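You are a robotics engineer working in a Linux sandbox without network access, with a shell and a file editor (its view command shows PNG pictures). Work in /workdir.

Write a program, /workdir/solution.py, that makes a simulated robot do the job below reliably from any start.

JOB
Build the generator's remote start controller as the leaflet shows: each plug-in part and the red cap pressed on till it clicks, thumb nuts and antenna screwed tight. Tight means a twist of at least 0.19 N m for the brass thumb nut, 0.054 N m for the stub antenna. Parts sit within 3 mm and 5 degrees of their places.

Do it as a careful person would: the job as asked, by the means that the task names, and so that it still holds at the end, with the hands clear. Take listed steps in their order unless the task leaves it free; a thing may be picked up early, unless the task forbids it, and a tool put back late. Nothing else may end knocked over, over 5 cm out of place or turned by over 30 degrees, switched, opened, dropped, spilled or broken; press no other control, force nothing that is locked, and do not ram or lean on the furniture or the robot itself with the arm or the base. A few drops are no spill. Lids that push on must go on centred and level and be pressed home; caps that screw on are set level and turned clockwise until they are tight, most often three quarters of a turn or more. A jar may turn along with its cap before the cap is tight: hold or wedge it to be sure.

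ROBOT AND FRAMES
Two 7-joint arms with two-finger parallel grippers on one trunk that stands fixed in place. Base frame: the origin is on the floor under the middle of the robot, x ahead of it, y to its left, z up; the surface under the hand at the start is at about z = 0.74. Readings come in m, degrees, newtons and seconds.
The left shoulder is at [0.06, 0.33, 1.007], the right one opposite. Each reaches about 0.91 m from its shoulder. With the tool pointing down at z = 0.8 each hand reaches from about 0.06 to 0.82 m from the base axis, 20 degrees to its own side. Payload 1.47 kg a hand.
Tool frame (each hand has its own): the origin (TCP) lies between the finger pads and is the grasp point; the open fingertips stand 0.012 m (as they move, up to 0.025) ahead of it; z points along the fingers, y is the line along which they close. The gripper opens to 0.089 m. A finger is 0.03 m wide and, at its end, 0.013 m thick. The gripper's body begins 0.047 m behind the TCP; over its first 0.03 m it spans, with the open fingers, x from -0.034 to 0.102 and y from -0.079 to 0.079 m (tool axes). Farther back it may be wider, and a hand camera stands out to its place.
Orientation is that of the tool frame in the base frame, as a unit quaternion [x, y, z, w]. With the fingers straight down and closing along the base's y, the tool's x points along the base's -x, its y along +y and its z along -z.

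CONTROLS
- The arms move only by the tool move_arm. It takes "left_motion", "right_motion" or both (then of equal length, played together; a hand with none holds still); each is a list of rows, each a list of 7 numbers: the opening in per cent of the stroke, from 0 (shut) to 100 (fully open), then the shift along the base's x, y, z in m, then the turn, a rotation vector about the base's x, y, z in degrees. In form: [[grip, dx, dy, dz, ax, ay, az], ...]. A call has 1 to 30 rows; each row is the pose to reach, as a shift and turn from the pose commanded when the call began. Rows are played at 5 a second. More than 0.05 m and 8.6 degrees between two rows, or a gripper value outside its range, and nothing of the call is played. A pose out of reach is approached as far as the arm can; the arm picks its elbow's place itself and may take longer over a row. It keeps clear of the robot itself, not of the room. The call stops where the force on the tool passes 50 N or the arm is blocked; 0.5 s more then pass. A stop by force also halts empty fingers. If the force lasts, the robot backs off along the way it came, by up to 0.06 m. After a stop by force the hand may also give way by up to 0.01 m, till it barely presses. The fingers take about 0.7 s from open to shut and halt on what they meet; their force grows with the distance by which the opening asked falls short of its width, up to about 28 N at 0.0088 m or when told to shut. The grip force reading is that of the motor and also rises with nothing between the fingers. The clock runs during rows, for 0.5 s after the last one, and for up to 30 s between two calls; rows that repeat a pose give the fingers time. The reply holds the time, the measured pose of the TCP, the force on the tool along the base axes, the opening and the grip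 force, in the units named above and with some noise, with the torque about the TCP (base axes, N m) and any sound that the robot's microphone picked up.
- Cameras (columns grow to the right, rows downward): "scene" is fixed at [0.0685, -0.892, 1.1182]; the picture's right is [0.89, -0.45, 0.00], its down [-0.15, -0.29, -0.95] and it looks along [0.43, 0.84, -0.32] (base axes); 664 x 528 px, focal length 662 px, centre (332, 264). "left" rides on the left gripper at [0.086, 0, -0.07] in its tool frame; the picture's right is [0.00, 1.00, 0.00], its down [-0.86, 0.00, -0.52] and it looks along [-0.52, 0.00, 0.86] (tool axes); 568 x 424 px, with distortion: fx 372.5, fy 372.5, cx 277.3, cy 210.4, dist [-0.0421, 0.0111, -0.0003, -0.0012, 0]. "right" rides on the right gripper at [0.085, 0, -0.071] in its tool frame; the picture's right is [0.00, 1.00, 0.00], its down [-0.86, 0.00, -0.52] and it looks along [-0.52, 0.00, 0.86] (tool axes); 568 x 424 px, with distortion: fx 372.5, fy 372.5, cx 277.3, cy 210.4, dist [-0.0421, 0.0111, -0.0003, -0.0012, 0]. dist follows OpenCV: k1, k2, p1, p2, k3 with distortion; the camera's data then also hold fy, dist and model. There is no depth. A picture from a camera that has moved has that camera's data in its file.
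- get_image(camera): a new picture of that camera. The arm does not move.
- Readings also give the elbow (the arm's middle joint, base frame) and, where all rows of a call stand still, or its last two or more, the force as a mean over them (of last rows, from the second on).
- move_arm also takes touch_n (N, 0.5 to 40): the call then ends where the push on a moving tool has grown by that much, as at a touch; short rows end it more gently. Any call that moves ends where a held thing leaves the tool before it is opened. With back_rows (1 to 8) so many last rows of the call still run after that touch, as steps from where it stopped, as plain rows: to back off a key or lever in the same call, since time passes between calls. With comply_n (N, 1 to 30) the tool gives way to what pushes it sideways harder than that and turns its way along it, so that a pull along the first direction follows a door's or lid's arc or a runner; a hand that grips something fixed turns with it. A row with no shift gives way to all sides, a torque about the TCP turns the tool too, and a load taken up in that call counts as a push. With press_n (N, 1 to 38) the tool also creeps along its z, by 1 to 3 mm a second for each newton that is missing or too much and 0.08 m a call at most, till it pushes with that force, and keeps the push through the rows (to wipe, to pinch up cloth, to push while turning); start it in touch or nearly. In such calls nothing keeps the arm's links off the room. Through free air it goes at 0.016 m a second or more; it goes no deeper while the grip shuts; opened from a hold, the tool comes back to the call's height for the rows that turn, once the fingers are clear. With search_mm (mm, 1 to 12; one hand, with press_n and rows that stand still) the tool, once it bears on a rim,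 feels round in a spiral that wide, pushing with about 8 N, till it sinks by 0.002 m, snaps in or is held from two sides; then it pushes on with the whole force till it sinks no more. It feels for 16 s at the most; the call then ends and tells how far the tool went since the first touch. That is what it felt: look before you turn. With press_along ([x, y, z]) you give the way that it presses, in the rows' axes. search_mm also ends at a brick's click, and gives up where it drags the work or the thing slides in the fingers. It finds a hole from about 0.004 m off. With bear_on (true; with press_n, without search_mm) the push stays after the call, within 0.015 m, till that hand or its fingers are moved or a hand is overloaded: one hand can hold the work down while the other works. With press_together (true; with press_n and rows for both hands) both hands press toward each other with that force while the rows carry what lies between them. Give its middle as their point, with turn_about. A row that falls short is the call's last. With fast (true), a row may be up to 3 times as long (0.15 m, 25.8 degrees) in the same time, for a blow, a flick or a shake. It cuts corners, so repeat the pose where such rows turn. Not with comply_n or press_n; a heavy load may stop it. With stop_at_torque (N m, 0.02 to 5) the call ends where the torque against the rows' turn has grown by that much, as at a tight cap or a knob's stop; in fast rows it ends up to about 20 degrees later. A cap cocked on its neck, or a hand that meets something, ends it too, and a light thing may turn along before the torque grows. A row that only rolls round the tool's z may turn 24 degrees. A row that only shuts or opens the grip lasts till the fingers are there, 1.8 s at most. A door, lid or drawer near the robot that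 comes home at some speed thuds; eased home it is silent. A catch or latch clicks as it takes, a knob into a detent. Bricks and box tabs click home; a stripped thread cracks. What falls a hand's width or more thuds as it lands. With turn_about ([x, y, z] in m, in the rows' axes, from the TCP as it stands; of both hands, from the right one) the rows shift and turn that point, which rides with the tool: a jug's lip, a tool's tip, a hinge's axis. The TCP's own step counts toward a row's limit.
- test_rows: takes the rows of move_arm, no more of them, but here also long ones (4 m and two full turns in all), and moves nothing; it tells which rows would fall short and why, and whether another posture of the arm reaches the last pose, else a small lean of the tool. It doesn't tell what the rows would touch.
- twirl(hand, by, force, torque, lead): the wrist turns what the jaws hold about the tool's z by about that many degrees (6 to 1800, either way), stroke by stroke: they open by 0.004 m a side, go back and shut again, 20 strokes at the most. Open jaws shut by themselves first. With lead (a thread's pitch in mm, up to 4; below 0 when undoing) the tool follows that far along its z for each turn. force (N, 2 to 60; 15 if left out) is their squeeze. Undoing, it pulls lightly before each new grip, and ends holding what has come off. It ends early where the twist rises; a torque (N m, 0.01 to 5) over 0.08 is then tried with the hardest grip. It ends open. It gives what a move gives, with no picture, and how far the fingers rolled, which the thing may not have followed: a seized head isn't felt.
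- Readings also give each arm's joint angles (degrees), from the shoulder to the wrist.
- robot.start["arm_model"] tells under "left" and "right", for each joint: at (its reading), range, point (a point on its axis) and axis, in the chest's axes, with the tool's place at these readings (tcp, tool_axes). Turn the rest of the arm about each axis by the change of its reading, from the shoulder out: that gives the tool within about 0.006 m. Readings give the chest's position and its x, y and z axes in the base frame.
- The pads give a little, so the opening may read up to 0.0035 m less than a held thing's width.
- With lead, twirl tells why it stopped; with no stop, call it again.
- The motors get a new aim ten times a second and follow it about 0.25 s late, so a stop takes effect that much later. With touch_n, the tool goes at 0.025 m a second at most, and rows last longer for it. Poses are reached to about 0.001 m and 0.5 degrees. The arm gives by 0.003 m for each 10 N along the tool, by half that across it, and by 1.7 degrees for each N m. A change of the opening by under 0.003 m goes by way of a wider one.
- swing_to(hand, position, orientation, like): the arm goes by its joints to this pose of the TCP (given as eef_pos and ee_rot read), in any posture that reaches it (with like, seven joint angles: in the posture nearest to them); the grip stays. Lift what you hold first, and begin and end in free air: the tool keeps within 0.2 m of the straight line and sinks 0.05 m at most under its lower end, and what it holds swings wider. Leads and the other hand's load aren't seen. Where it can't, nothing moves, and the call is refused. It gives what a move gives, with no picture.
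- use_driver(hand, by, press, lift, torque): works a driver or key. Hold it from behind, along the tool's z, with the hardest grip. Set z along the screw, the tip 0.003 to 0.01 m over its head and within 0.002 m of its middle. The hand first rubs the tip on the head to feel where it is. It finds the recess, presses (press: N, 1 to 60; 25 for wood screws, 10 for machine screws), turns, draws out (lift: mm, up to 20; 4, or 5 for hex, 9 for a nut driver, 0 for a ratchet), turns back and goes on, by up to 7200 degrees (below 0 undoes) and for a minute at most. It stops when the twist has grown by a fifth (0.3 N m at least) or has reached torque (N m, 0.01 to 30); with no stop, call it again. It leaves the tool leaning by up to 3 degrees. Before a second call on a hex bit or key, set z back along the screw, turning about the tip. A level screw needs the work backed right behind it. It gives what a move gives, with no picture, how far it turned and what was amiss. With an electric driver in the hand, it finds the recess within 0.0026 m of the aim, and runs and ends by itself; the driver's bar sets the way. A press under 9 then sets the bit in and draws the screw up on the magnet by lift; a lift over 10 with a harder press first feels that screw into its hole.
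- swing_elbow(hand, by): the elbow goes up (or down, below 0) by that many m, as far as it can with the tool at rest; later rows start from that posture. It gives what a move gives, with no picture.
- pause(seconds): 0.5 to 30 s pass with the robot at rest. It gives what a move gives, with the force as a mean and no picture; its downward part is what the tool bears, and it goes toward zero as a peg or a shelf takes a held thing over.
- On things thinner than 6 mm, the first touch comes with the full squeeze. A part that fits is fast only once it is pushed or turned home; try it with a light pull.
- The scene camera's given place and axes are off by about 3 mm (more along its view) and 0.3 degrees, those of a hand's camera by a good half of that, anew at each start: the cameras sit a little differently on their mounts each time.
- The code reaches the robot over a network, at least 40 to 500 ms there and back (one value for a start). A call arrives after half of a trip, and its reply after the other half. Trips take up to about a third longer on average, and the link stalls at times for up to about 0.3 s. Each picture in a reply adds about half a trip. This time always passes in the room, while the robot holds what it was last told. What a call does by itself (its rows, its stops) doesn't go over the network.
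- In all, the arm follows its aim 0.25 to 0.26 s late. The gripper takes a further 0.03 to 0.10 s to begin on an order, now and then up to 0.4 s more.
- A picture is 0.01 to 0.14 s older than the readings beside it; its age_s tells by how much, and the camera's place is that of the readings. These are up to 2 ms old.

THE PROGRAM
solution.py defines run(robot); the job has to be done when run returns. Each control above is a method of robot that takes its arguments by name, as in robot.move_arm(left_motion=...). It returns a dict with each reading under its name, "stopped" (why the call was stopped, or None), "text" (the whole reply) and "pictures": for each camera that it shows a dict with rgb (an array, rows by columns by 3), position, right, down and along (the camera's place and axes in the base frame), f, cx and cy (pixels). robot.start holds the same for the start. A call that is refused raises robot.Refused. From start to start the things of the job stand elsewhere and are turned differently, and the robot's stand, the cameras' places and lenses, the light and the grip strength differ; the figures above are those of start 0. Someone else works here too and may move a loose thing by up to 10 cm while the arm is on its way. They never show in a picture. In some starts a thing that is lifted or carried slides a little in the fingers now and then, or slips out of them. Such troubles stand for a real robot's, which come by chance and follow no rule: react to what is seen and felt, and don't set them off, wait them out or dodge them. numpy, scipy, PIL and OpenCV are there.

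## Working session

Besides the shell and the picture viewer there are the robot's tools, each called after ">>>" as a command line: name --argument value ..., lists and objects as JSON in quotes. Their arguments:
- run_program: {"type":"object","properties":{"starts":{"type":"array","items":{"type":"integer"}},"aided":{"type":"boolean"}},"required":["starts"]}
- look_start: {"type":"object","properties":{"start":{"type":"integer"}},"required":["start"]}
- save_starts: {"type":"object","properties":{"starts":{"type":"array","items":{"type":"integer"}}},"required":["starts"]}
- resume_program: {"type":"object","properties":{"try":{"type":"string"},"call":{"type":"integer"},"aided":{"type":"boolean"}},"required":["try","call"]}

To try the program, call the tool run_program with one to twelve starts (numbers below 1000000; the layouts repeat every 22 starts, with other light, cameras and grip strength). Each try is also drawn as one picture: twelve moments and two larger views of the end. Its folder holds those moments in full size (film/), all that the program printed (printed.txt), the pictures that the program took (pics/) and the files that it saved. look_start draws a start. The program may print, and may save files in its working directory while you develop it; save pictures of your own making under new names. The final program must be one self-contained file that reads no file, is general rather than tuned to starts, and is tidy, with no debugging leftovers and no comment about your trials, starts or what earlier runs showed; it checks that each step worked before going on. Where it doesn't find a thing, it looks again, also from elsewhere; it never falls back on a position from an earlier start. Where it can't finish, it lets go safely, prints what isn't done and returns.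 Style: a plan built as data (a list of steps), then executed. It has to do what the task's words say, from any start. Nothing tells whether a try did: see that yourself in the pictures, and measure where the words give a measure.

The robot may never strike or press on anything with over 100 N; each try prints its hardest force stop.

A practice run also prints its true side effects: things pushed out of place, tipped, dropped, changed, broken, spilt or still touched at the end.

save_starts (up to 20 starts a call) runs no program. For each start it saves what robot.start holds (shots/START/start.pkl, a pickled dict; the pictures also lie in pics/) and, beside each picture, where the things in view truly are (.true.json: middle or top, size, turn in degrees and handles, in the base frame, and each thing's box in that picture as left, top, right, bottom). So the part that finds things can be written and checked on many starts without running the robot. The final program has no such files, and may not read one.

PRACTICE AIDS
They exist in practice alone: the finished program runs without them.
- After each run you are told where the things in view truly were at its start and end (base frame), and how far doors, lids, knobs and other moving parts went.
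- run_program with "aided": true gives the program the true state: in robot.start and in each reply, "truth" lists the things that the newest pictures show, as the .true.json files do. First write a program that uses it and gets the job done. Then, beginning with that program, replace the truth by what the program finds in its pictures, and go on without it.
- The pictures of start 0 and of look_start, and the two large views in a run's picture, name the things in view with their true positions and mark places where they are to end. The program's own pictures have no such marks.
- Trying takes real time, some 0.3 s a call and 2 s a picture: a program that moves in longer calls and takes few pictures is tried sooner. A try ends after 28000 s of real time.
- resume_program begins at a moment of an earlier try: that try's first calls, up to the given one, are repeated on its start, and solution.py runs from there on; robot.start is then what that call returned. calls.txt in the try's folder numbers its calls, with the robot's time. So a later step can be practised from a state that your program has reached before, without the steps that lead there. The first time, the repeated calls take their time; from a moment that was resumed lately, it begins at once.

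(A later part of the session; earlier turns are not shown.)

```bash
cd /workdir && cat src/h_arm.py src/i_search.py
```

```text
# ---------------------------------------------------------------- an arm

STROKE = 88.9 * MM


class Trouble(Exception):
    """Something did not go as planned."""


class Arm:
    """One arm with its gripper and camera."""

    def __init__(self, robot, name):
        start = robot.start
        self.robot, self.name, self.side = robot, name, 1 if name == 'left' else -1
        self.kinematics = Kinematics(start['arm_model'][name], pose(np.array(start['chest axes']).T, start['chest position']))
        self.camera = Camera()
        self.read(start)
        self.mount = inv(self.tool) @ View(start['pictures'][name], self.camera).stated
        self.opening = self.gap
        self.load, self.hold = None, None

    def read(self, reply):
        def value(key):
            return np.array(reply[f'{self.name}_{key}'], float)
        self.tool = pose(Rotation.from_quat(value('ee_rot')).as_matrix(), value('eef_pos'))
        self.joints, self.gap = value('joint angles'), float(value('finger_gap'))
        self.force, self.torque = value('contact_force'), value('torque')
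        self.stopped, self.text = reply['stopped'], reply['text']

    def call(self, control, **arguments):
        try:
            self.read(getattr(self.robot, control)(**arguments))
        except self.robot.Refused as refusal:
            raise Trouble(f'{control} was refused: {refusal}') from None

    def play(self, steps, **options):
        """Plays steps (shifts and turns from where the tool stands) as the rows of one call."""
        grip = float(np.clip(100 * self.opening / STROKE, 0, 100))
        rows = [[grip] + step[:3].tolist() + np.degrees(step[3:]).tolist() for step in np.asarray(steps, float)]
        self.call('move_arm', **{f'{self.name}_motion': rows}, **options)

    def move(self, target, speed=0.2, rest=0, **options):
        """Moves the tool straight to a pose, and stays there for `rest` rows."""
        while True:
            step = step_between(self.tool, target)
            count = max(1, math.ceil(np.linalg.norm(step[:3]) / (0.2 * speed)), math.ceil(math.degrees(np.linalg.norm(step[3:])) / 8))
            shares = np.minimum(np.arange(1, count + rest + 1) / count, 1)
            self.play(shares[:30, None] * step, **options)
            if len(shares) <= 30 or self.stopped:
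                return

    def settle(self, target, speed=0.1):
        """Moves to a pose, and corrects what the arm misses it by."""
        for _ in range(4):
            self.move(target, speed)
            if self.stopped or distance(self.tool, target) < 0.35 * MM and angle_between(self.tool, target) < 0.3:
                return

    def move_by(self, offset, **options):
        self.move(shift(*offset) @ self.tool, **options)

    def set_opening(self, opening):
        self.opening = opening
        self.play(np.zeros((1, 6)))

    def swing(self, target, joints):
        self.call('swing_to', hand=self.name, position=target[:3, 3].tolist(),
                  orientation=Rotation.from_matrix(target[:3, :3]).as_quat().tolist(), like=joints.tolist())

    def picture(self):
        view = View(self.robot.get_image(camera=self.name)['pictures'][self.name], self.camera)
        self.tool = view.stated @ inv(self.mount)
        view.gripper = Hull([(solid, self.tool) for solid in fingers_shape(round(self.gap / MM)).solids + knuckles(self.gap / MM)])
        return view

    def looking(self, point, reach, elevation, azimuth):
        """The tool's pose at which the camera looks at a point from `reach` away."""
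        along = heading(azimuth) * math.cos(math.radians(elevation)) - Z * math.sin(math.radians(elevation))
        right = heading(azimuth + 90)
        return pose(np.array([right, np.cross(along, right), along]).T, point - reach * along) @ inv(self.mount)

    def spine(self, joints):
        """Points around the forearm and the wrist in each posture."""
        _, points, _ = self.kinematics.forward(joints)
        shares = np.linspace(0, 1, 9)[:, None]
        spine = np.concatenate([points[:, None, a] * (1 - shares) + points[:, None, b] * shares for a, b in ((3, 4), (4, 6))], 1)
        return (spine[:, :, None] + 0.05 * np.array([X, -X, Y, -Y, -Z])).reshape(len(joints), -1, 3)

    def room(self, terrain, joints):
        """The clearance of the arm, the gripper and its load in each posture."""
        tools = self.kinematics.forward(joints)[0]
        parts = [self.spine(joints), apply(tools, gripper_outline(round(self.gap / MM)))]
        if self.load:
            parts.append(apply(tools @ self.hold, self.load.shape.outside[::3]))
        return terrain.room(np.concatenate(parts, 1))

    def ease(self, terrain, tools):
        """How well the arm reaches each pose and the space above it (0 at best; minus infinity: not at all)."""
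        joints, reached = self.kinematics.inverse(tools)
        above, lifted = self.kinematics.inverse(shift(z=0.06) @ tools, joints, rounds=10)
        low, high = self.kinematics.limits.T
        margin = np.min([np.minimum(q - low, high - q)[:, 1:].min(1) for q in (joints, above)], 0)
        clear = terrain.room(self.spine(joints)) > 8 * MM
        return np.where(reached & lifted & clear, np.minimum(margin - 25, 0) / 25, -np.inf)

# ---------------------------------------------------------------- colours

# material: its lit colour, how much its brightness varies, how often it is shaded, how much white shine it shows
MATERIALS = {
    'table': ((112, 88, 69), 0.12, 0.15, 17), 'wood': ((174, 152, 123), 0.12, 0.15, 14), 'slot': ((78, 66, 51), 0.3, 0.1, 8),
    'grey': ((132, 134, 143), 0.12, 0.4, 16), 'metal': ((131, 132, 136), 0.26, 0.45, 35), 'cream': ((160, 150, 136), 0.3, 0.9, 45),
    'black': ((20, 18, 17), 0.4, 1.0, 30), 'hole': ((45, 42, 40), 0.3, 0.5, 21), 'paper': ((165, 160, 150), 0.15, 0.4, 14),
    'pcb': ((38, 89, 58), 0.12, 0.9, 34), 'brass': ((112, 81, 21), 0.3, 0.25, 20), 'yellow': ((180, 148, 18), 0.16, 0.4, 45),
    'green': ((50, 138, 72), 0.13, 0.7, 35), 'red': ((190, 40, 34), 0.12, 0.85, 40), 'blue': ((45, 85, 167), 0.13, 0.7, 35),
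    'orange': ((167, 73, 16), 0.17, 0.85, 33),
}
MATERIAL_INDEX = {name: i for i, name in enumerate([*MATERIALS, 'any'])}
LEVELS = 48
CELL = 4 * MM
GRID = np.stack(np.meshgrid(np.arange(0.1, 1.2, CELL), np.arange(-0.8, 0.8, CELL), [0], indexing='ij'), -1)[:, :, 0]


def colour_bins(rgb):
    levels = (np.sqrt(np.clip(rgb, 0, 255) / 256) * LEVELS).astype(np.int32)
    return levels @ np.array([LEVELS ** 2, LEVELS, 1], np.int32)


def colour_density(bins, blur):
    counts = np.bincount(bins.ravel(), minlength=LEVELS ** 3).reshape([LEVELS] * 3)
    return ndimage.gaussian_filter((counts / bins.size).astype(np.float32), blur).ravel()


def material_colours(colour, spread, shade, shine, count):
    """Colours that a material shows: lit or shaded, with some white shine, and blurred into the table at its edges."""
    rng = np.random.default_rng(0)
    light = np.exp(spread * rng.normal(size=(count, 1)) + 0.04 * rng.normal(size=(count, 3)))
    light *= np.where(rng.random((count, 1)) < shade, rng.uniform(0.25, 1, (count, 1)), 1)
    rgb = light * colour + shine * rng.exponential(size=(count, 1))
    table = np.multiply(MATERIALS['table'][0], rng.uniform(0.4, 1.1, (count, 1)))
    return rgb + np.maximum(rng.uniform(-2.5, 0.4, (count, 1)), 0) * (table - rgb) + rng.normal(0, 1.5, (count, 3))


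def material_densities(balance):
    """How likely each colour is on each material, for a camera with the given colour gains."""
    tables = [colour_density(colour_bins(material_colours(*look, 150000) * balance), 0.6) for look in MATERIALS.values()]
    return np.log(np.array(tables + [0 * tables[0]], np.float32) + 1e-7)


def learn_colours(camera, views):
    """Sets what a camera expects of each material and of the room at large."""
    bins = np.concatenate([view.bins[::2, ::2][view.open[::2, ::2]] for view in views])
    camera.materials = material_densities(camera.balance)
    camera.room = np.logaddexp(camera.materials[MATERIAL_INDEX['table']] - 0.5, np.log(colour_density(bins, 3) + 3e-6)).astype(np.float32)


def balance_colours(camera, thing, views):
    """Takes a camera's colour gains from the grey and wooden tops of a thing."""
    skin, gains = thing.shape.skin, []
    for view, material in itertools.product(views, ('grey', 'wood')):
        points = apply(thing.T, skin.points[(skin.materials == material) & (unit(skin.areas)[:, 2] > 0.9)])
        rgb = sample(view.rgb, view.project(points[view.shows(points)])[None])[0].astype(float)
        gains.append(np.log(np.where(rgb.max(1, keepdims=True) < 252, rgb + 0.5, np.nan) / MATERIALS[material][0]))
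    gains = np.vstack(gains)
    brightness = np.nan_to_num(gains.mean(1), nan=1)
    camera.balance = np.exp(np.median(brightness) + np.nanmedian(gains - brightness[:, None], 0))


class Evidence:
    """Tells how much better a thing at some pose would explain a picture's colours than the known things do."""

    def __init__(self, view, known=()):
        self.view, self.to_camera = view, inv(view.place)
        self.explained = view.camera.room[view.bins]
        covered = {}
        for thing in known:
            for solid in thing.shape.solids:
                if solid.material in MATERIALS:
                    view.paint(covered.setdefault(solid.material, np.zeros_like(view.bins, np.uint8)), apply(thing.T, solid.corners))
        for material, mask in covered.items():
            mask = cv2.dilate(mask, np.ones((5, 5), np.uint8)) > 0
            self.explained[mask] = np.maximum(self.explained[mask], view.camera.materials[MATERIAL_INDEX[material], view.bins[mask]])

    def odds(self, local, materials):
        """The log odds for materials at points in the camera's frame, and whether the picture shows them."""
        uv = self.view.pixels(local) + 0.5
        u, v = (np.clip(uv[..., k], 0, size - 1).astype(np.int32) for k, size in enumerate(self.view.size))
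        pixel = v * self.view.size[0] + u
        odds = self.view.camera.materials[materials, self.view.bins.ravel()[pixel]] - self.explained.ravel()[pixel]
        shown = self.view.open.ravel()[pixel] & (materials != MATERIAL_INDEX['any'])
        return np.clip(odds, -2.5, 5), shown

    def score(self, shape, poses, others=None):
        """For each pose: the log odds summed over the area that shows (mm2), and that area."""
        looks = shape.looks
        to_camera = (self.to_camera @ poses).astype(np.float32)
        sight = -np.einsum('nji,nj->ni', to_camera[:, :3, :3], apply(to_camera, shape.middle))
        odds, shown = self.odds(apply(to_camera, looks.points), looks.materials)
        areas = looks.areas[np.argmax(sight @ SIGHTS.T, 1)] * shown
        if others:
            areas *= ~others.hides(apply(poses, looks.points).reshape(-1, 3), self.view.eye, -MM).reshape(areas.shape)
        return np.stack([np.sum(areas * odds, 1), areas.sum(1)])


def total_score(evidence, shape, poses, others=None):
    return sum(e.score(shape, poses, others) for e in evidence)


def sightings(evidence, material, heights, searched, size, count):
    """The places, at some heights over the GRID's `searched` cells, that show the most of a material in patches of a size."""
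    points = GRID + np.asarray(heights)[..., None] * Z
    total, seen, merit = 0, 0, np.zeros(searched.shape, np.float32)
    for e in evidence:
        odds, shown = e.odds(apply(e.to_camera, points[searched]).astype(np.float32), MATERIAL_INDEX[material])
        total, seen = total + np.maximum(odds, 0) * shown, seen + shown
    merit[searched] = total / (seen + 0.7)
    merit = cv2.GaussianBlur(merit, None, size / CELL / 3)
    peaks = np.flatnonzero((merit == ndimage.maximum_filter(merit, 2 * round(size / CELL / 2) + 1)) & (merit > 0.12))
    return points.reshape(-1, 3)[peaks[np.argsort(-merit.ravel()[peaks])[:count]]]


def distinct(kind, poses, scores, count, apart):
    """The best poses that differ from each other by a share of the thing's size."""
    shape, order, kept = kind.shape, np.argsort(-scores), []
    marks = shape.middle + shape.radius * np.array([Z, -Z] if kind.round else [X, -X, Z])
    places = apply(poses[order], marks)
    alive = np.ones(len(order), bool)
    while alive.any() and len(kept) < count:
        kept.append(order[alive.argmax()])
        for twin in poses[kept[-1]] @ kind.symmetries[:1 if kind.round else None]:
            alive &= np.linalg.norm(places - apply(twin, marks), axis=2).max(1) > apart * shape.radius
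    return poses[kept]


def climb(shape, poses, rate, spread, settle=lambda poses: poses, rounds=8, tries=16):
    """Improves each pose by random steps that get smaller."""
    rng = np.random.default_rng(0)
    centre = shift(*shape.middle)
    for size in np.geomspace(1, 0.15, rounds):
        steps = rng.normal(size=(len(poses), tries, 6)) * spread * size
        steps[:, 0] = 0
        trials = settle((nudge((poses @ centre)[:, None], steps) @ inv(centre)).reshape(-1, 4, 4))
        scores = rate(trials).reshape(len(poses), tries)
        poses = trials[scores.argmax(1) + tries * np.arange(len(poses))]
    return poses, scores.max(1)


def merit_of(shape, T, evidence, others):
    """How well a pose explains the pictures, by colours and by edges."""
    odds, area = total_score(evidence, shape, T[None], others)[:, 0]
    found, total = edge_support(shape, T, [e.view for e in evidence], others)
    return SimpleNamespace(T=T, merit=odds + 8 * (found - 0.4 * total), odds=odds / (area + 100), area=area, support=found / (total + 10))


def overhead(views, height):
    """The pictures laid flat on the GRID at a height and blended, and which cells they show."""
    total = weight = 0
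    for view in views:
        uv = view.project(GRID + height * Z)
        shown = sample(view.open.astype(np.float32), uv)[..., None] / np.sum((GRID + height * Z - view.eye) ** 2, 2, keepdims=True) ** 2
        total, weight = total + shown * sample(cv2.blur(view.rgb, (3, 3)), uv) / view.camera.balance, weight + shown
    return (total / np.maximum(weight, 1e-6)).astype(np.float32), weight[..., 0] > 0


def top_view(kind, yaw):
    """How a large thing looks at its level, in the GRID's cells, and where its origin lies in that."""
    solids = [s for s in kind.shape.solids if s.material in MATERIALS and s.corners[:, 2].min() < kind.level + 0.02]
    outlines = [apply(turn(Z, yaw), s.corners)[:, :2] / CELL for s in solids]
    low, high = np.floor(np.vstack(outlines).min(0)) - 4, np.ceil(np.vstack(outlines).max(0)) + 4
    picture = np.full((*(3 * (high - low)).astype(int), 3), MATERIALS['table'][0], np.float32)
    for solid, outline in sorted(zip(solids, outlines), key=lambda pair: pair[0].corners[:, 2].max()):
        cv2.fillConvexPoly(picture, cv2.convexHull((3 * (outline - low)[:, ::-1] + 1.5).astype(np.int32)), MATERIALS[solid.material][0])
    return cv2.resize(picture, None, fx=1 / 3, fy=1 / 3, interpolation=cv2.INTER_AREA), -low * CELL


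def outline_matches(kind, views, table, searched):
    """Rough poses at which the GRID's `searched` cells look like a large thing from above."""
    mosaic, shown = overhead(views, table + kind.level)
    mosaic[~(shown & searched)] = MATERIALS['table'][0]
    poses, scores = [], []
    for yaw in range(0, 360, 5) if kind.loose else range(-130, -49, 4):
        picture, origin = top_view(kind, yaw)
        picture -= picture.mean((0, 1))
        match = np.maximum(cv2.matchTemplate(mosaic, picture, cv2.TM_CCORR), 0) / np.sum(picture ** 2)
        mean, square = (cv2.blur(image, picture.shape[1::-1], anchor=(0, 0))[:len(match), :match.shape[1]] for image in (mosaic, mosaic ** 2))
        merit = match * np.minimum(match, 0.5) / np.sqrt((square - mean ** 2).sum(2) + 10) * picture.std()
        cell = np.unravel_index(merit.argmax(), merit.shape)
        poses.append(pose(rot(Z, yaw), GRID[cell] + np.r_[origin, table]))
        scores.append(merit.max())
    return distinct(kind, np.array(poses), np.array(scores), 4, 0.05)


def locate_large(kind, evidence, table, searched):
    """The level pose of a large thing that fits the pictures best, and the share of its edges that are seen there."""
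    def rate(trials):
        return total_score(evidence, kind.shape, trials)[0]

    views = [e.view for e in evidence]
    if kind is COVER:
        points = sightings(evidence, kind.key, table + kind.key_point[2], searched, 0.04, 4)
        poses = np.array([shift(*point) @ turn(Z, yaw) @ shift(*-kind.key_point) for point in points for yaw in range(0, 360, 6)])
        if not len(poses):
            return None, 0
        poses = distinct(kind, poses, rate(poses), 4, 0.3)
    else:
        poses = outline_matches(kind, views, table, searched)
    climbed = climb(kind.shape, poses, rate, np.r_[12 * MM, 12 * MM, 0, 0, 0, 0.08], rounds=10)
    poses = [*distinct(kind, *climbed, 2, 0.05), *poses]
    views = sorted(views, key=lambda view: -view.shows(apply(poses[0], kind.shape.edges.points[::10])).sum())[:4]
    for reaches, kept in (((20, 14, 8, 4) if kind is LEAFLET else (8, 6, 4), 2), ((3, 3, 2), 1)):
        poses = [fit_edges(kind.shape, T, views, reaches, sigma=LEVEL) for T in poses]
        supports = [found / (total + 100) for found, total in (edge_support(kind.shape, T, views) for T in poses)]
        poses = [poses[k] for k in np.argsort(supports)[::-1][:kept]]
    return poses[0], max(supports)


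def locate_part(kind, point, evidence, terrain, others, leaning=True):
    """The best pose of a small part near a point: at rest on a level surface, or else leaning on something."""
    shape, views = kind.shape, [e.view for e in evidence]
    feet = np.vstack([shape.corners, shape.edges.points[::8]])

    def settle(poses, floating=False):
        points, middles = apply(poses, feet), apply(poses, shape.middle)[:, None]
        sink = (terrain.height(points - 1.5 * MM * unit(points - middles)) - points[..., 2]).max(1)
        poses[:, 2, 3] += np.maximum(sink - MM, 0) if floating else sink
        return poses

    def rate(trials):
        return total_score(evidence, shape, trials)[0]

    def placed(orientations, offsets):
        return np.array([shift(*(point + offset)) @ T @ shift(*-shape.middle) for T in orientations for offset in offsets])

    yaws = [turn(Z, yaw) for yaw in range(0, 360, 20)]
    resting = [yaw @ rest for rest in kind.rests for yaw in (yaws[:1] if kind.round and abs(rest[2, 2]) > 0.99 else yaws)]
    poses = settle(placed(resting, [0 * X] + [7 * MM * heading(a) for a in range(0, 360, 72)]))
    poses, scores = climb(shape, distinct(kind, poses, rate(poses), 10, 0.5), rate, np.r_[4 * MM, 4 * MM, 0, 0, 0, 0.2], settle, 6)
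    fits = [merit_of(shape, fit_edges(shape, T, views, (3, 2, 2), others, RESTING), evidence, others)
            for T in distinct(kind, poses, scores, 4, 0.25)]
    best = max(fits, key=lambda fit: fit.merit)
    around = apply(best.T, shape.middle) + [radius * heading(a) for a in range(0, 360, 30) for radius in (0, shape.radius / 2, shape.radius)]
    if leaning and np.ptp(terrain.height(around, 5)) > 2 * MM:
        point = apply(best.T, shape.middle)
        poses = settle(placed([pose(R) for R in Rotation.random(900, 0).as_matrix()], [-4 * MM * Z]), True)
        poses = np.vstack([distinct(kind, poses, rate(poses), 12, 0.6), [fit.T for fit in fits[:2]]])
        poses, scores = climb(shape, poses, rate, np.r_[[3 * MM] * 3, [0.2] * 3], lambda T: settle(T, True), 10)
        for T in distinct(kind, poses, scores, 4, 0.25):
            fit = merit_of(shape, fit_edges(shape, T, views, (3, 3, 2, 2), others, NEAR), evidence, others)
            fit.merit -= 0.25 * fit.area
            best = max(best, fit, key=lambda fit: fit.merit)
    return best


def evidence_for(point, evidence, others, count=4):
    """The pictures that show a point best: from close by and from different sides."""
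    left, chosen = [e for e in evidence if e.view.shows(point[None], others, 20)[0]], []
    while left and len(chosen) < count:
        def cost(e):
            alike = sum(max(0, unit(e.view.eye - point) @ unit(c.view.eye - point) - 0.8) for c in chosen)
            return np.linalg.norm(e.view.eye - point) + alike
        chosen.append(left.pop(np.argmin([cost(e) for e in left])))
    return chosen


def hull_near(point, things, reach=0.07):
    """The opaque solids of the things around a point."""
    def near(solid, T):
        corners = apply(T, solid.corners)
        return np.all(corners.min(0) < point + reach) and np.all(corners.max(0) > point - (reach, reach, 0.02))
    return Hull([(solid, thing.T) for thing in things for solid in thing.shape.opaque if near(solid, thing.T)])


def find_parts(wanted, views, table, known, searched):
    """Looks in the GRID's `searched` cells for small parts of the wanted kinds; returns those it finds."""
    evidence = [Evidence(view, known) for view in views]
    terrain = Terrain(table, [thing for thing in known if thing.fitted or thing.kind.large and thing.kind is not LEAFLET])
    heights = ndimage.minimum_filter(terrain.height(GRID), 3) + 10 * MM
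    guesses = []
    for key in dict.fromkeys(kind.key for kind in wanted):
        kinds = [kind for kind in wanted if kind.key == key]
        for point in sightings(evidence, key, heights, searched, 0.025, len(kinds) + 2):
            others = hull_near(point, known)
            near = evidence_for(point, evidence, others)
            guesses += [(kind, locate_part(kind, point, near, terrain, others, False)) for kind in dict.fromkeys(kinds) if near]
    found, missing = [], list(wanted)
    for kind, fit in sorted(guesses, key=lambda guess: -guess[1].merit):
        thing = Thing(kind, fit.T)
        thing.fit = fit
        if kind in missing and all(np.linalg.norm(thing.centre - other.centre) > 0.016 for other in found):
            found.append(thing)
            missing.remove(kind)
    return found, guesses
```

```bash
cd /workdir && cat src/j_grips.py src/k_station.py src/l_hands.py x_dev.py dev.py
```

```text
# ---------------------------------------------------------------- ways to hold things

PAD_HALF, PAD_LENGTH, PALM = 15 * MM, 36 * MM, 40 * MM


@functools.cache
def grips_of(kind):
    """The ways to hold a kind of thing: the tool's poses in its frame, the widths held, and how firm each is."""
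    corners = np.vstack([kind.shape.solids[k].corners for k in kind.handle])
    low, high = corners.min(0), corners.max(0)
    shares = np.array(list(itertools.product(np.linspace(-0.5, 0.5, 7), repeat=3)))
    offsets = [0] if kind.large else range(-18, 19, 2) if kind in FUSES.values() else (-9, 0, 9) if kind.round else range(-15, 16, 5)
    asides, bites = np.array(list(itertools.product(offsets, (4, 5.5, 7, 9, 12, 15, 19, 24, 44)))).T * MM
    leans = [0] if kind.large else range(-180, 180, 5 if kind in FUSES.values() else 15)
    rows = []
    for way, (axis, side, lean) in enumerate(itertools.product([Y] if kind.round or kind is COVER else [X, Y], SIDES, leans)):
        R = rot(axis, lean) @ np.array([np.cross(side * axis, -Z), side * axis, -Z]).T
        face = ((low + high) / 2 + shares * (high - low) * (Z if kind.round else 1 - axis)) @ R
        width = (high - low) @ axis
        tips = np.c_[face[:, 0].mean() + asides, face[:, 1].mean() + 0 * asides, face[:, 2].min() + bites]
        x, _, z = np.moveaxis(face - tips[:, None], 2, 0)
        inside = np.minimum(PAD_HALF - np.abs(x), np.minimum(-z, z + PAD_LENGTH))
        firmness = np.minimum(inside.max(1) / (8 * MM), 1) + np.minimum(np.mean(inside > 0, 1), 0.7) - np.abs(asides) / (60 * MM)
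        tcps = tips - fingertip(width) * Z
        usable = (inside.max(1) > 1.9 * MM) & (z.max(1) > -16 * MM) & (tcps[:, 2] - PALM < (kind.shape.corners @ R)[:, 2].min())
        rows += [(pose(R, R @ tcps[k]), round(width / MM), firmness[k], way, lean, asides[k]) for k in np.flatnonzero(usable)]
    return SimpleNamespace(**dict(zip(('poses', 'widths', 'firmness', 'ways', 'leans', 'asides'), map(np.array, zip(*rows)))))


@functools.cache
def finger_sweep(width_mm, slack_mm):
    """Points on the fingers as they close from `slack_mm` beside a thing onto it, the foremost first."""
    shapes = fingers_shape(width_mm), fingers_shape(width_mm + 2 * slack_mm)
    return np.vstack([s.solids[k].corners[4:] for s in shapes for k in (0, 2)] + [s.edges.points[::3] for s in shapes])


def rate_grips(arm, terrain, grips, wanted, places, slack_mm, tilt_cost):
    """How good each wanted grip is on a thing at each of some poses (grips x poses; minus infinity: not possible)."""
    g, p = np.nonzero(wanted[:, None] & (grips.poses[:, :3, 2] @ places[:, 2, :3].T < -0.45))
    tools = places[p] @ grips.poses[g]
    merit = -tilt_cost * (1 - tilt_of(tools) / 180) * 2
    room = np.full(len(g), 5 * MM)
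    for stage in range(3):
        for width in np.unique(grips.widths[g]):
            chosen = grips.widths[g] == width
            points = (finger_sweep(width, slack_mm)[:16], finger_sweep(width, slack_mm), palm_shape(width).outside[::3])[stage]
            room[chosen] = np.minimum(room[chosen], terrain.room(apply(tools[chosen], points), steep=3) / (2 if stage == 2 else 1))
        g, p, tools, merit, room = (values[room >= 0.9 * MM] for values in (g, p, tools, merit, room))
    table = np.full((len(wanted), len(places)), -np.inf)
    if len(g):
        _, first, way = np.unique(grips.ways[g] * len(places) + p, return_index=True, return_inverse=True)
        table[g, p] = merit + np.sqrt(room / (5 * MM)) + arm.ease(terrain, tools[first])[way]
    return table


def choose_grip(arm, terrain, thing, goals, wanted=True, slack_mm=2, tilt_cost=1.5):
    """The best grip for taking a thing from where it lies to one of the goals, or None."""
    grips, starts = grips_of(thing.kind), thing.T @ thing.kind.symmetries
    wanted = wanted & (grips.poses[:, :3, 2] @ goals[:, 2, :3].T < -0.45).any(1)
    taking = rate_grips(arm, terrain, grips, wanted, starts, 1.5, 0.5)
    leaving = rate_grips(arm, terrain, grips, np.isfinite(taking).any(1), goals, slack_mm, tilt_cost)
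    merits = grips.firmness + taking.max(1) + leaving.max(1)
    k = merits.argmax()
    if not np.isfinite(merits[k]):
        return None
    start, width = starts[taking[k].argmax()], grips.widths[k]
    rooms = {slack: terrain.room(apply(start @ grips.poses[k], finger_sweep(width, slack)), steep=20) for slack in (6, 4.5, 3, 1.5)}
    slack = max(rooms, key=lambda slack: min(slack * MM, rooms[slack]))
    return SimpleNamespace(arm=arm, pose=grips.poses[k], start=start, goal=goals[leaving[k].argmax()], width=width * MM,
                           slack=slack * MM, lean=abs(grips.leans[k]), merit=merits[k], firmness=grips.firmness[k])

# ---------------------------------------------------------------- getting about

class Station:
    """The robot's two arms and what it knows of the table."""
    RISES = (0, 0.03, 0.06, 0.1, 0.15, 0.21)
    SWING_ROOM = 13 * MM

    def __init__(self, robot):
        self.arms = self.left, self.right = [Arm(robot, name) for name in ('left', 'right')]
        self.table = 0.74
        self.things = []
        self.mapped = None, None

    def lying(self, *without):
        """The things that no hand holds."""
        return [thing for thing in self.things if thing not in without and all(thing is not arm.load for arm in self.arms)]

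    def terrain(self, *without):
        things = self.lying(*without)
        state = [self.table] + [(thing.name, thing.T.tobytes()) for thing in things]
        if state != self.mapped[0]:
            self.mapped = state, Terrain(self.table, things)
        return self.mapped[1]

    def ladder(self, arm, T, joints):
        """The poses straight above one that the arm reaches: each with its rise and posture."""
        poses = np.array([shift(z=rise) @ T for rise in self.RISES])
        postures, reached = arm.kinematics.inverse(poses, joints, rounds=15)
        return [rung for rung, ok in zip(zip(self.RISES, poses, postures), reached) if ok] or [(0, T, joints)]

    def route(self, arm, target, joints):
        """The lowest two poses, over the tool and over the target, between which the arm swings clear."""
        pairs = itertools.product(self.ladder(arm, arm.tool, arm.joints), self.ladder(arm, target, joints))
        for start, end in sorted(pairs, key=lambda pair: pair[0][0] + pair[1][0]):
            count = 4 + int(np.abs(end[2] - start[2]).max() / 3)
            if arm.room(self.terrain(), np.linspace(start[2], end[2], count)).min() >= self.SWING_ROOM:
                return start, end
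        return None

    def travel(self, arm, target, joints=None):
        """Brings the tool to a pose in free air, over whatever is in the way."""
        self.park(self.right if arm is self.left else self.left)
        if joints is None:
            (joints,), (reached,) = arm.kinematics.inverse(target[None])
            if not reached:
                raise Trouble('a place is out of reach')
        if not self.route(arm, target, joints):
            self.park(arm)
        self.swing(arm, target, joints)

    def swing(self, arm, target, joints):
        route = self.route(arm, target, joints)
        if not route:
            raise Trouble('there is no clear way')
        (rise, above, _), (drop, over, posture) = route
        if rise:
            arm.move(above)
        arm.swing(over, posture)
        if drop and not arm.stopped:
            arm.move(target)
        if arm.stopped or distance(arm.tool, target) > 5 * MM:
            raise Trouble(f'the {arm.name} arm did not get where it was sent')

    def park(self, arm):
        """Takes an arm up and to its own side."""
        rest = pose(rot(Z, -20 * arm.side) @ rot(Y, 180), (0.3, 0.45 * arm.side, self.table + 0.3))
        if distance(arm.tool, rest) > 0.02:
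            self.swing(arm, rest, arm.kinematics.inverse(rest[None])[0][0])

    def look_from(self, arm, poses):
        """A picture from the first of the tool's poses that is clear and within reach."""
        poses = np.array(poses)
        postures, reached = arm.kinematics.inverse(poses)
        usable = np.flatnonzero(reached & (arm.room(self.terrain(), postures) >= self.SWING_ROOM))
        if not len(usable):
            return None
        self.travel(arm, poses[usable[0]], postures[usable[0]])
        arm.play(np.zeros((1, 6)))
        return arm.picture()

    def look_at(self, arm, point, reach, elevation, azimuth):
        """A picture of a point, from as near the given direction as can be."""
        changes = itertools.product((0, -10, 10, -20, 20), (0, -15, 15, -30, 30, -50, 50), (0, 0.04, 0.08))
        changes = sorted(changes, key=lambda c: abs(c[0]) + abs(c[1]) / 2 + 300 * c[2])
        return self.look_from(arm, [arm.looking(point, reach + far, min(elevation + up, 85), azimuth + aside) for up, aside, far in changes])

# ---------------------------------------------------------------- taking things and putting them down

class Hands(Station):
    """Looks at things closely, picks them up and brings them to a place."""
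    HOVER = 45 * MM

    def around(self, thing):
        """What may hide a thing."""
        hull = hull_near(thing.centre, self.lying(thing), thing.shape.radius + 0.04)
        held = [(solid, arm.tool @ arm.hold) for arm in self.arms if arm.load not in (None, thing) for solid in arm.load.shape.opaque]
        return Hull(hull.placed + held)

    def support(self, thing, views):
        found, total = edge_support(thing.shape, thing.T, views, self.around(thing))
        return found / (total + 10)

    def refit_level(self, thing, views, reaches=(6, 4, 3, 2, 2)):
        thing.T = fit_edges(thing.shape, thing.T, views, reaches, self.around(thing), LEVEL * (1, 1, 5 if len(views) > 1 else 0.01, 1, 1, 1))

    def inspect(self, arm, thing):
        """Measures a thing from close by, from two sides; returns the pictures."""
        reach = 0.18 + 0.7 * thing.shape.radius
        views = [view for azimuth in (0, -80 * arm.side) if (view := self.look_at(arm, thing.centre, reach, 55, azimuth))]
        if thing.kind.large:
            self.refit_level(thing, views)
        else:
            evidence = [Evidence(view, self.lying(thing)) for view in views]
            fit = locate_part(thing.kind, thing.centre, evidence, self.terrain(thing), self.around(thing))
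            thing.T, thing.fit = fit.T, fit
        return views

    def pick(self, thing, grip):
        """Closes the fingers on a thing and lifts it."""
        arm, tool = grip.arm, grip.start @ grip.pose
        self.travel(arm, shift(z=self.HOVER) @ tool)
        arm.set_opening(grip.width + 2 * grip.slack)
        arm.picture()
        arm.settle(shift(z=15 * MM) @ tool)
        arm.move(tool, speed=0.03, touch_n=5, rest=1)
        arm.set_opening(0)
        hold = inv(grip.pose)
        hold[:3, 3] += (inv(arm.tool) @ tool)[:3, 3] * (1, 0, 1)
        arm.load, arm.hold = thing, hold
        arm.move_by(self.HOVER * Z, speed=0.08)

    def measure_hold(self, arm, view):
        """Updates where the load sits between the fingers."""
        sigma = np.array([1 * MM, 0.5 * MM, 1 * MM, 0.02, 0.1, 0.02])
        T = fit_edges(arm.load.shape, arm.tool @ arm.hold, [view], (6, 4, 3, 2, 2), None, sigma, axes=arm.tool[:3, :3])
        arm.hold, arm.load.T = inv(arm.tool) @ T, T

    def release(self, arm, slack):
        arm.load.T, arm.load = arm.tool @ arm.hold, None
        arm.set_opening(arm.gap + 2 * slack)
        arm.move_by(self.HOVER * Z, speed=0.08)

# ======================= development harness
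import time,json,os,pickle,traceback
cv2.setNumThreads(1)
LOG=open('log.txt','w')
T0=time.time()
def log(*a):
    print(*a,file=LOG,flush=True)
np.set_printoptions(precision=4,suppress=True,linewidth=200)
START=int(os.getcwd().split('start')[-1].split('_')[0]) if 'start' in os.getcwd() else 0
KINDS={k.name:k for k in [BOARD,COVER,RELAY,NUT,CAP,ANTENNA,*FUSES.values(),*BLOCKS.values(),*MODULES.values()]}
class Spy:
    """logs every call"""
    def __init__(s,robot):
        s.robot=robot; s.Refused=robot.Refused; s.start=robot.start; s.n=0; s.truths=[]; s.truth=robot.start.get('truth'); s.pics=[]; s.last=robot.start
    def __getattr__(s,name):
        f=getattr(s.robot,name)
        def g(**kw):
            s.n+=1
            h=kw.get('hand') or kw.get('camera') or ('left' if 'left_motion' in kw else 'right')
            if h=='scene': h='right'
            try: r=f(**kw)
            except s.Refused as e:
                log(s.n,name,'REFUSED',e); raise
            if name!='get_image': s.last=r
            extra=[l for l in r['text'].split('\n') if l.strip() and not l.startswith(('left_','right_','chest','time_s','left j','right j'))]
            opts={k:(np.round(v,3).tolist() if not isinstance(v,(str,bool)) else v) for k,v in kw.items() if 'motion' not in k and k not in('hand','camera','position','orientation','like')}
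            rows=kw.get(h+'_motion')
            if rows: opts['n']=len(rows); opts['to']=[round(rows[-1][0])]+np.round(np.array(rows[-1][1:])*[1e3,1e3,1e3,1,1,1],1).tolist()
            if name=='get_image':
                log(s.n,'pic',h[0])
                s.pics.append((s.n,h,s.last[h+'_finger_gap']))
                if r.get('truth') is not None: s.truth=r['truth']; s.truths.append((s.n,r['truth']))
            else:
                log(s.n,name[:5],h[0],r['time_s'],opts or '','p',(np.array(r[h+'_eef_pos'])*1e3).round(1).tolist(),'F',list(r[h+'_contact_force']),'T',list(r[h+'_torque']),'g',round(r[h+'_finger_gap']*1e3,1),r[h+'_grasp_force'],*[e.replace('the commanded pose now lies on the row\'s line, as far along as the tool got','').replace('the force on the tool changed by as much as was asked','TOUCH') for e in extra])
            return r
        return g
def saved_truth():
    th={}
    for c in ['scene','left','right']:
        for t in json.load(open(f'/workdir/shots/{START%22}/pics/000_{c}.true.json'))['things']: th[(t['name'],tuple(t['centre']))]=t
    return list(th.values())
def rough_world(st):
    """things from the saved truth, upright guesses"""
    for t in saved_truth():
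        k=KINDS[t['name']]
        R=rot(Z,t['yaw'])@rot(Y,t['tilt'])
        st.things.append(Thing(k,pose(R,t['centre'])@shift(*-k.shape.middle)))
    cover=[t for t in st.things if t.kind is COVER][0]
    c=cover.centre
    base=Thing(BASE,pose(rot(Z,-90),(c[0]-0.235,c[1],0.74)))
    st.things+=[base,Thing(LEAFLET,pose(rot(Z,-90),(c[0]+0.10,c[1],0.74))),Thing(TRAY,base.T@shift(0.32,0.01))]
    return base
BYNAME={k.name:k for k in [BASE,TRAY,PEG_BOARD,LEAFLET,BOARD,COVER,*PARTS]}
def mm(T): return (step_between(np.eye(4),T)*np.r_[[1000]*3,[57.3]*3]).round(2).tolist()
def save(S,spy,tag):
    st=dict(n=spy.n,table=S.table,things=[(t.name,t.T,t.fitted) for t in S.things],start=spy.first,
            arms=[(a.camera.fix,a.camera.balance,a.camera.room,a.mount,a.opening,S.things.index(a.load) if a.load else None,a.hold) for a in S.arms])
    pickle.dump(st,open(f'/workdir/states/{START}_{tag}.pkl','wb')); log('SAVED',tag,'call',spy.n); print('saved',tag,spy.n)
def restore(robot,tag,cls):
    st=pickle.load(open(f'/workdir/states/{START}_{tag}.pkl','rb'))
    spy=Spy(robot); now=spy.start; spy.start=spy.first=st['start']; S=cls(spy); spy.n=st['n']
    S.table=st['table']; S.things=[]
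    for n,T,f in st['things']: S.things.append(Thing(BYNAME[n],T)); S.things[-1].fitted=f
    r=robot.pause(seconds=0.5); spy.n+=1; spy.last=r
    for a,(fix,bal,room,mount,op,load,hold) in zip(S.arms,st['arms']):
        a.camera.fix,a.camera.balance,a.camera.room,a.mount,a.opening,a.hold=fix,bal,room,mount,op,hold
        a.camera.materials=material_densities(bal); a.load=None if load is None else S.things[load]; a.read(r)
    return spy,S
def known_world(robot,cls):
    spy=Spy(robot); spy.first=robot.start; S=cls(spy); C=pickle.load(open('/workdir/cal.pkl','rb'))[START]
    S.table=0.7408
    S.things=[Thing(BYNAME[n],T) for n,T in C['things']+pickle.load(open('/workdir/parts.pkl','rb'))[START]]
    for a in S.arms:
        a.camera.fix,a.camera.balance=C[a.name][1:]
        learn_colours(a.camera,[View(robot.start['pictures'][a.name],a.camera)])
    return spy,S
def seat(kind,k=0):
    if kind is RELAY: return shift(RELAY_X[k]*MM,RELAY_Y*MM,SOCKET_TOP*MM)
    for D,Xs,y in ((FUSES,FUSE_X,0),(BLOCKS,BLOCK_X,FRONT_Y),(MODULES,MODULE_X,FRONT_Y)):
        for c,kk in D.items():
            if kk is kind: return shift(Xs[c]*MM,y*MM,SOCKET_TOP*MM)
def shot(view,things,tag,scale=2):
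    im=cv2.resize(view.rgb[...,::-1],None,fx=scale,fy=scale,interpolation=cv2.INTER_CUBIC)
    for k,t in enumerate(things):
        s,T=t.shape,t.T
        seen=s.edges_seen(apply(inv(T),view.eye)); P=s.edges.points[seen]; d=s.edges.spans[seen]*0.25
        ok=view.shows(apply(T,P))
        a=(view.project(apply(T,P-d))+0.5)*scale-0.5; b=(view.project(apply(T,P+d))+0.5)*scale-0.5
        for p,q in zip(a[ok],b[ok]): cv2.line(im,tuple((p*16).astype(int)),tuple((q*16).astype(int)),(255,255,0) if k==0 else (255,0,255),1,cv2.LINE_AA,4)
    cv2.imwrite(f'o_{tag}.jpg',im[::-1,::-1])
import json,glob,pickle,time,sys,os
os.environ['OMP_NUM_THREADS']=os.environ['OPENBLAS_NUM_THREADS']='1'
for _f in sorted(glob.glob('/workdir/src/[a-y]_*.py')): exec(compile(open(_f).read(),_f,'exec'))
cv2.setNumThreads(1)
from mont import mont
np.set_printoptions(precision=3,suppress=True,linewidth=170)
MOUNT0=pose(np.array([[0,1,0],[-0.8563,0,-0.5166],[-0.5166,0,0.8563]]).T,(0.086,0,-0.07))
def load_view(f,cam,gap=89):
    p=json.load(open(f[:-4]+'.json')); p['rgb']=cv2.imread(f)[...,::-1]
    v=View(p,cam); v.name=f
    if 'scene' not in f:
        T=v.stated@inv(MOUNT0); v.gripper=Hull([(s,T) for s in fingers_shape(round(gap)).solids+knuckles(gap)])
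    return v
def load_run(d,start=False):
    cams={h:Camera() for h in('left','right')}
    return [load_view(f,cams[f[:-4].split('_')[-1]]) for f in sorted(glob.glob(d+'/pics/*.png')) if 'scene' not in f and (start or '/000_' not in f)],cams
def truth(st):
    th={}
    for c in ['scene','left','right']:
        for t in json.load(open(f'/workdir/shots/{st%22}/pics/000_{c}.true.json'))['things']: th[(t['name'],tuple(t['centre']))]=t
    return list(th.values())
def showfix(c): return step_between(np.eye(4),c.fix)*np.r_[[1000]*3,[57.3]*3]
def ortho(view,T,xr,yr,z=0,res=0.25,grid=10):
    xs=np.arange(xr[0],xr[1],res); ys=np.arange(yr[1],yr[0],-res)
    P=np.stack(np.broadcast_arrays(xs[None],ys[:,None],z),-1)*MM
    uv=view.project(apply(T,P.reshape(-1,3))).reshape(len(ys),len(xs),2)
    im=cv2.remap(view.rgb,uv.astype(np.float32),None,cv2.INTER_CUBIC)[...,::-1].copy()
    if grid:
        for x in range(int(np.ceil(xr[0]/grid))*grid,xr[1],grid):
            u=int((x-xr[0])/res)
            for y in range(int(np.ceil(yr[0]/grid))*grid,yr[1],grid):
                cv2.drawMarker(im,(u,int((yr[1]-y)/res)),(255,0,255),cv2.MARKER_CROSS,4)
                if x==0: cv2.putText(im,str(y),(2,int((yr[1]-y)/res)+4),0,0.35,(0,255,255))
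            cv2.putText(im,str(x),(u-8,10),0,0.35,(0,255,255))
    return im
def overlay(view,items,scale=3,half=None,centre=None,gamma=0.8):
    im=view.rgb[...,::-1]; o=np.zeros(2)
    if half:
        s,T=items[0]; c=view.project(apply(T,s.middle) if centre is None else centre); o=np.round(c-half)
        im=cv2.warpAffine(np.ascontiguousarray(im),np.array([[1,0,-o[0]],[0,1,-o[1]]]),(2*half,2*half))
    im=cv2.resize(im,None,fx=scale,fy=scale,interpolation=cv2.INTER_CUBIC)
    im=(255*(im/255.)**gamma).astype('uint8')
    for k,(s,T) in enumerate(items):
        seen=s.edges_seen(apply(inv(T),view.eye))
        P=s.edges.points[seen]; d=s.edges.spans[seen]*0.3
        ok=apply(inv(view.place)@T,P)[:,2]>0.02
        a=(view.project(apply(T,P-d))-o+0.5)*scale-0.5; b=(view.project(apply(T,P+d))-o+0.5)*scale-0.5
        for p,q in zip(a[ok],b[ok]):
            if np.abs(p).max()<5000 and np.abs(q).max()<5000: cv2.line(im,tuple((p*16).astype(int)),tuple((q*16).astype(int)),(255,255,0) if k==0 else (255,0,255),1,cv2.LINE_AA,4)
    return np.ascontiguousarray(im[::-1,::-1])
def sdir(st): return (glob.glob(f'/workdir/runs/009_start{st}')+glob.glob(f'/workdir/runs/010_start{st}'))[0]
def survey(st):
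    d=sdir(st); cams={h:Camera() for h in('left','right')}
    V={h:[load_view(f,cams[h]) for f in sorted(glob.glob(d+f'/pics/*{h}.png'))] for h in cams}
    data=pickle.load(open(d+'/data.pkl','rb'))
    th={(t['name'],tuple(t['centre'])):t for n,ts in data['truths'] for t in ts}
    for t in truth(st): th[(t['name'],tuple(t['centre']))]=t
    return V,cams,list(th.values())
BYNAME={k.name:k for k in [BASE,TRAY,PEG_BOARD,LEAFLET,BOARD,COVER,*PARTS]}
def scene(st):
    C=pickle.load(open('/workdir/cal.pkl','rb'))
    V,cams,th=survey(st)
    for h in cams: cams[h].fix,cams[h].balance=C[st][h][1:]; learn_colours(cams[h],V[h])
    things=[Thing(BYNAME[n],T) for n,T in C[st]['things']]
    return V,cams,th,things
```

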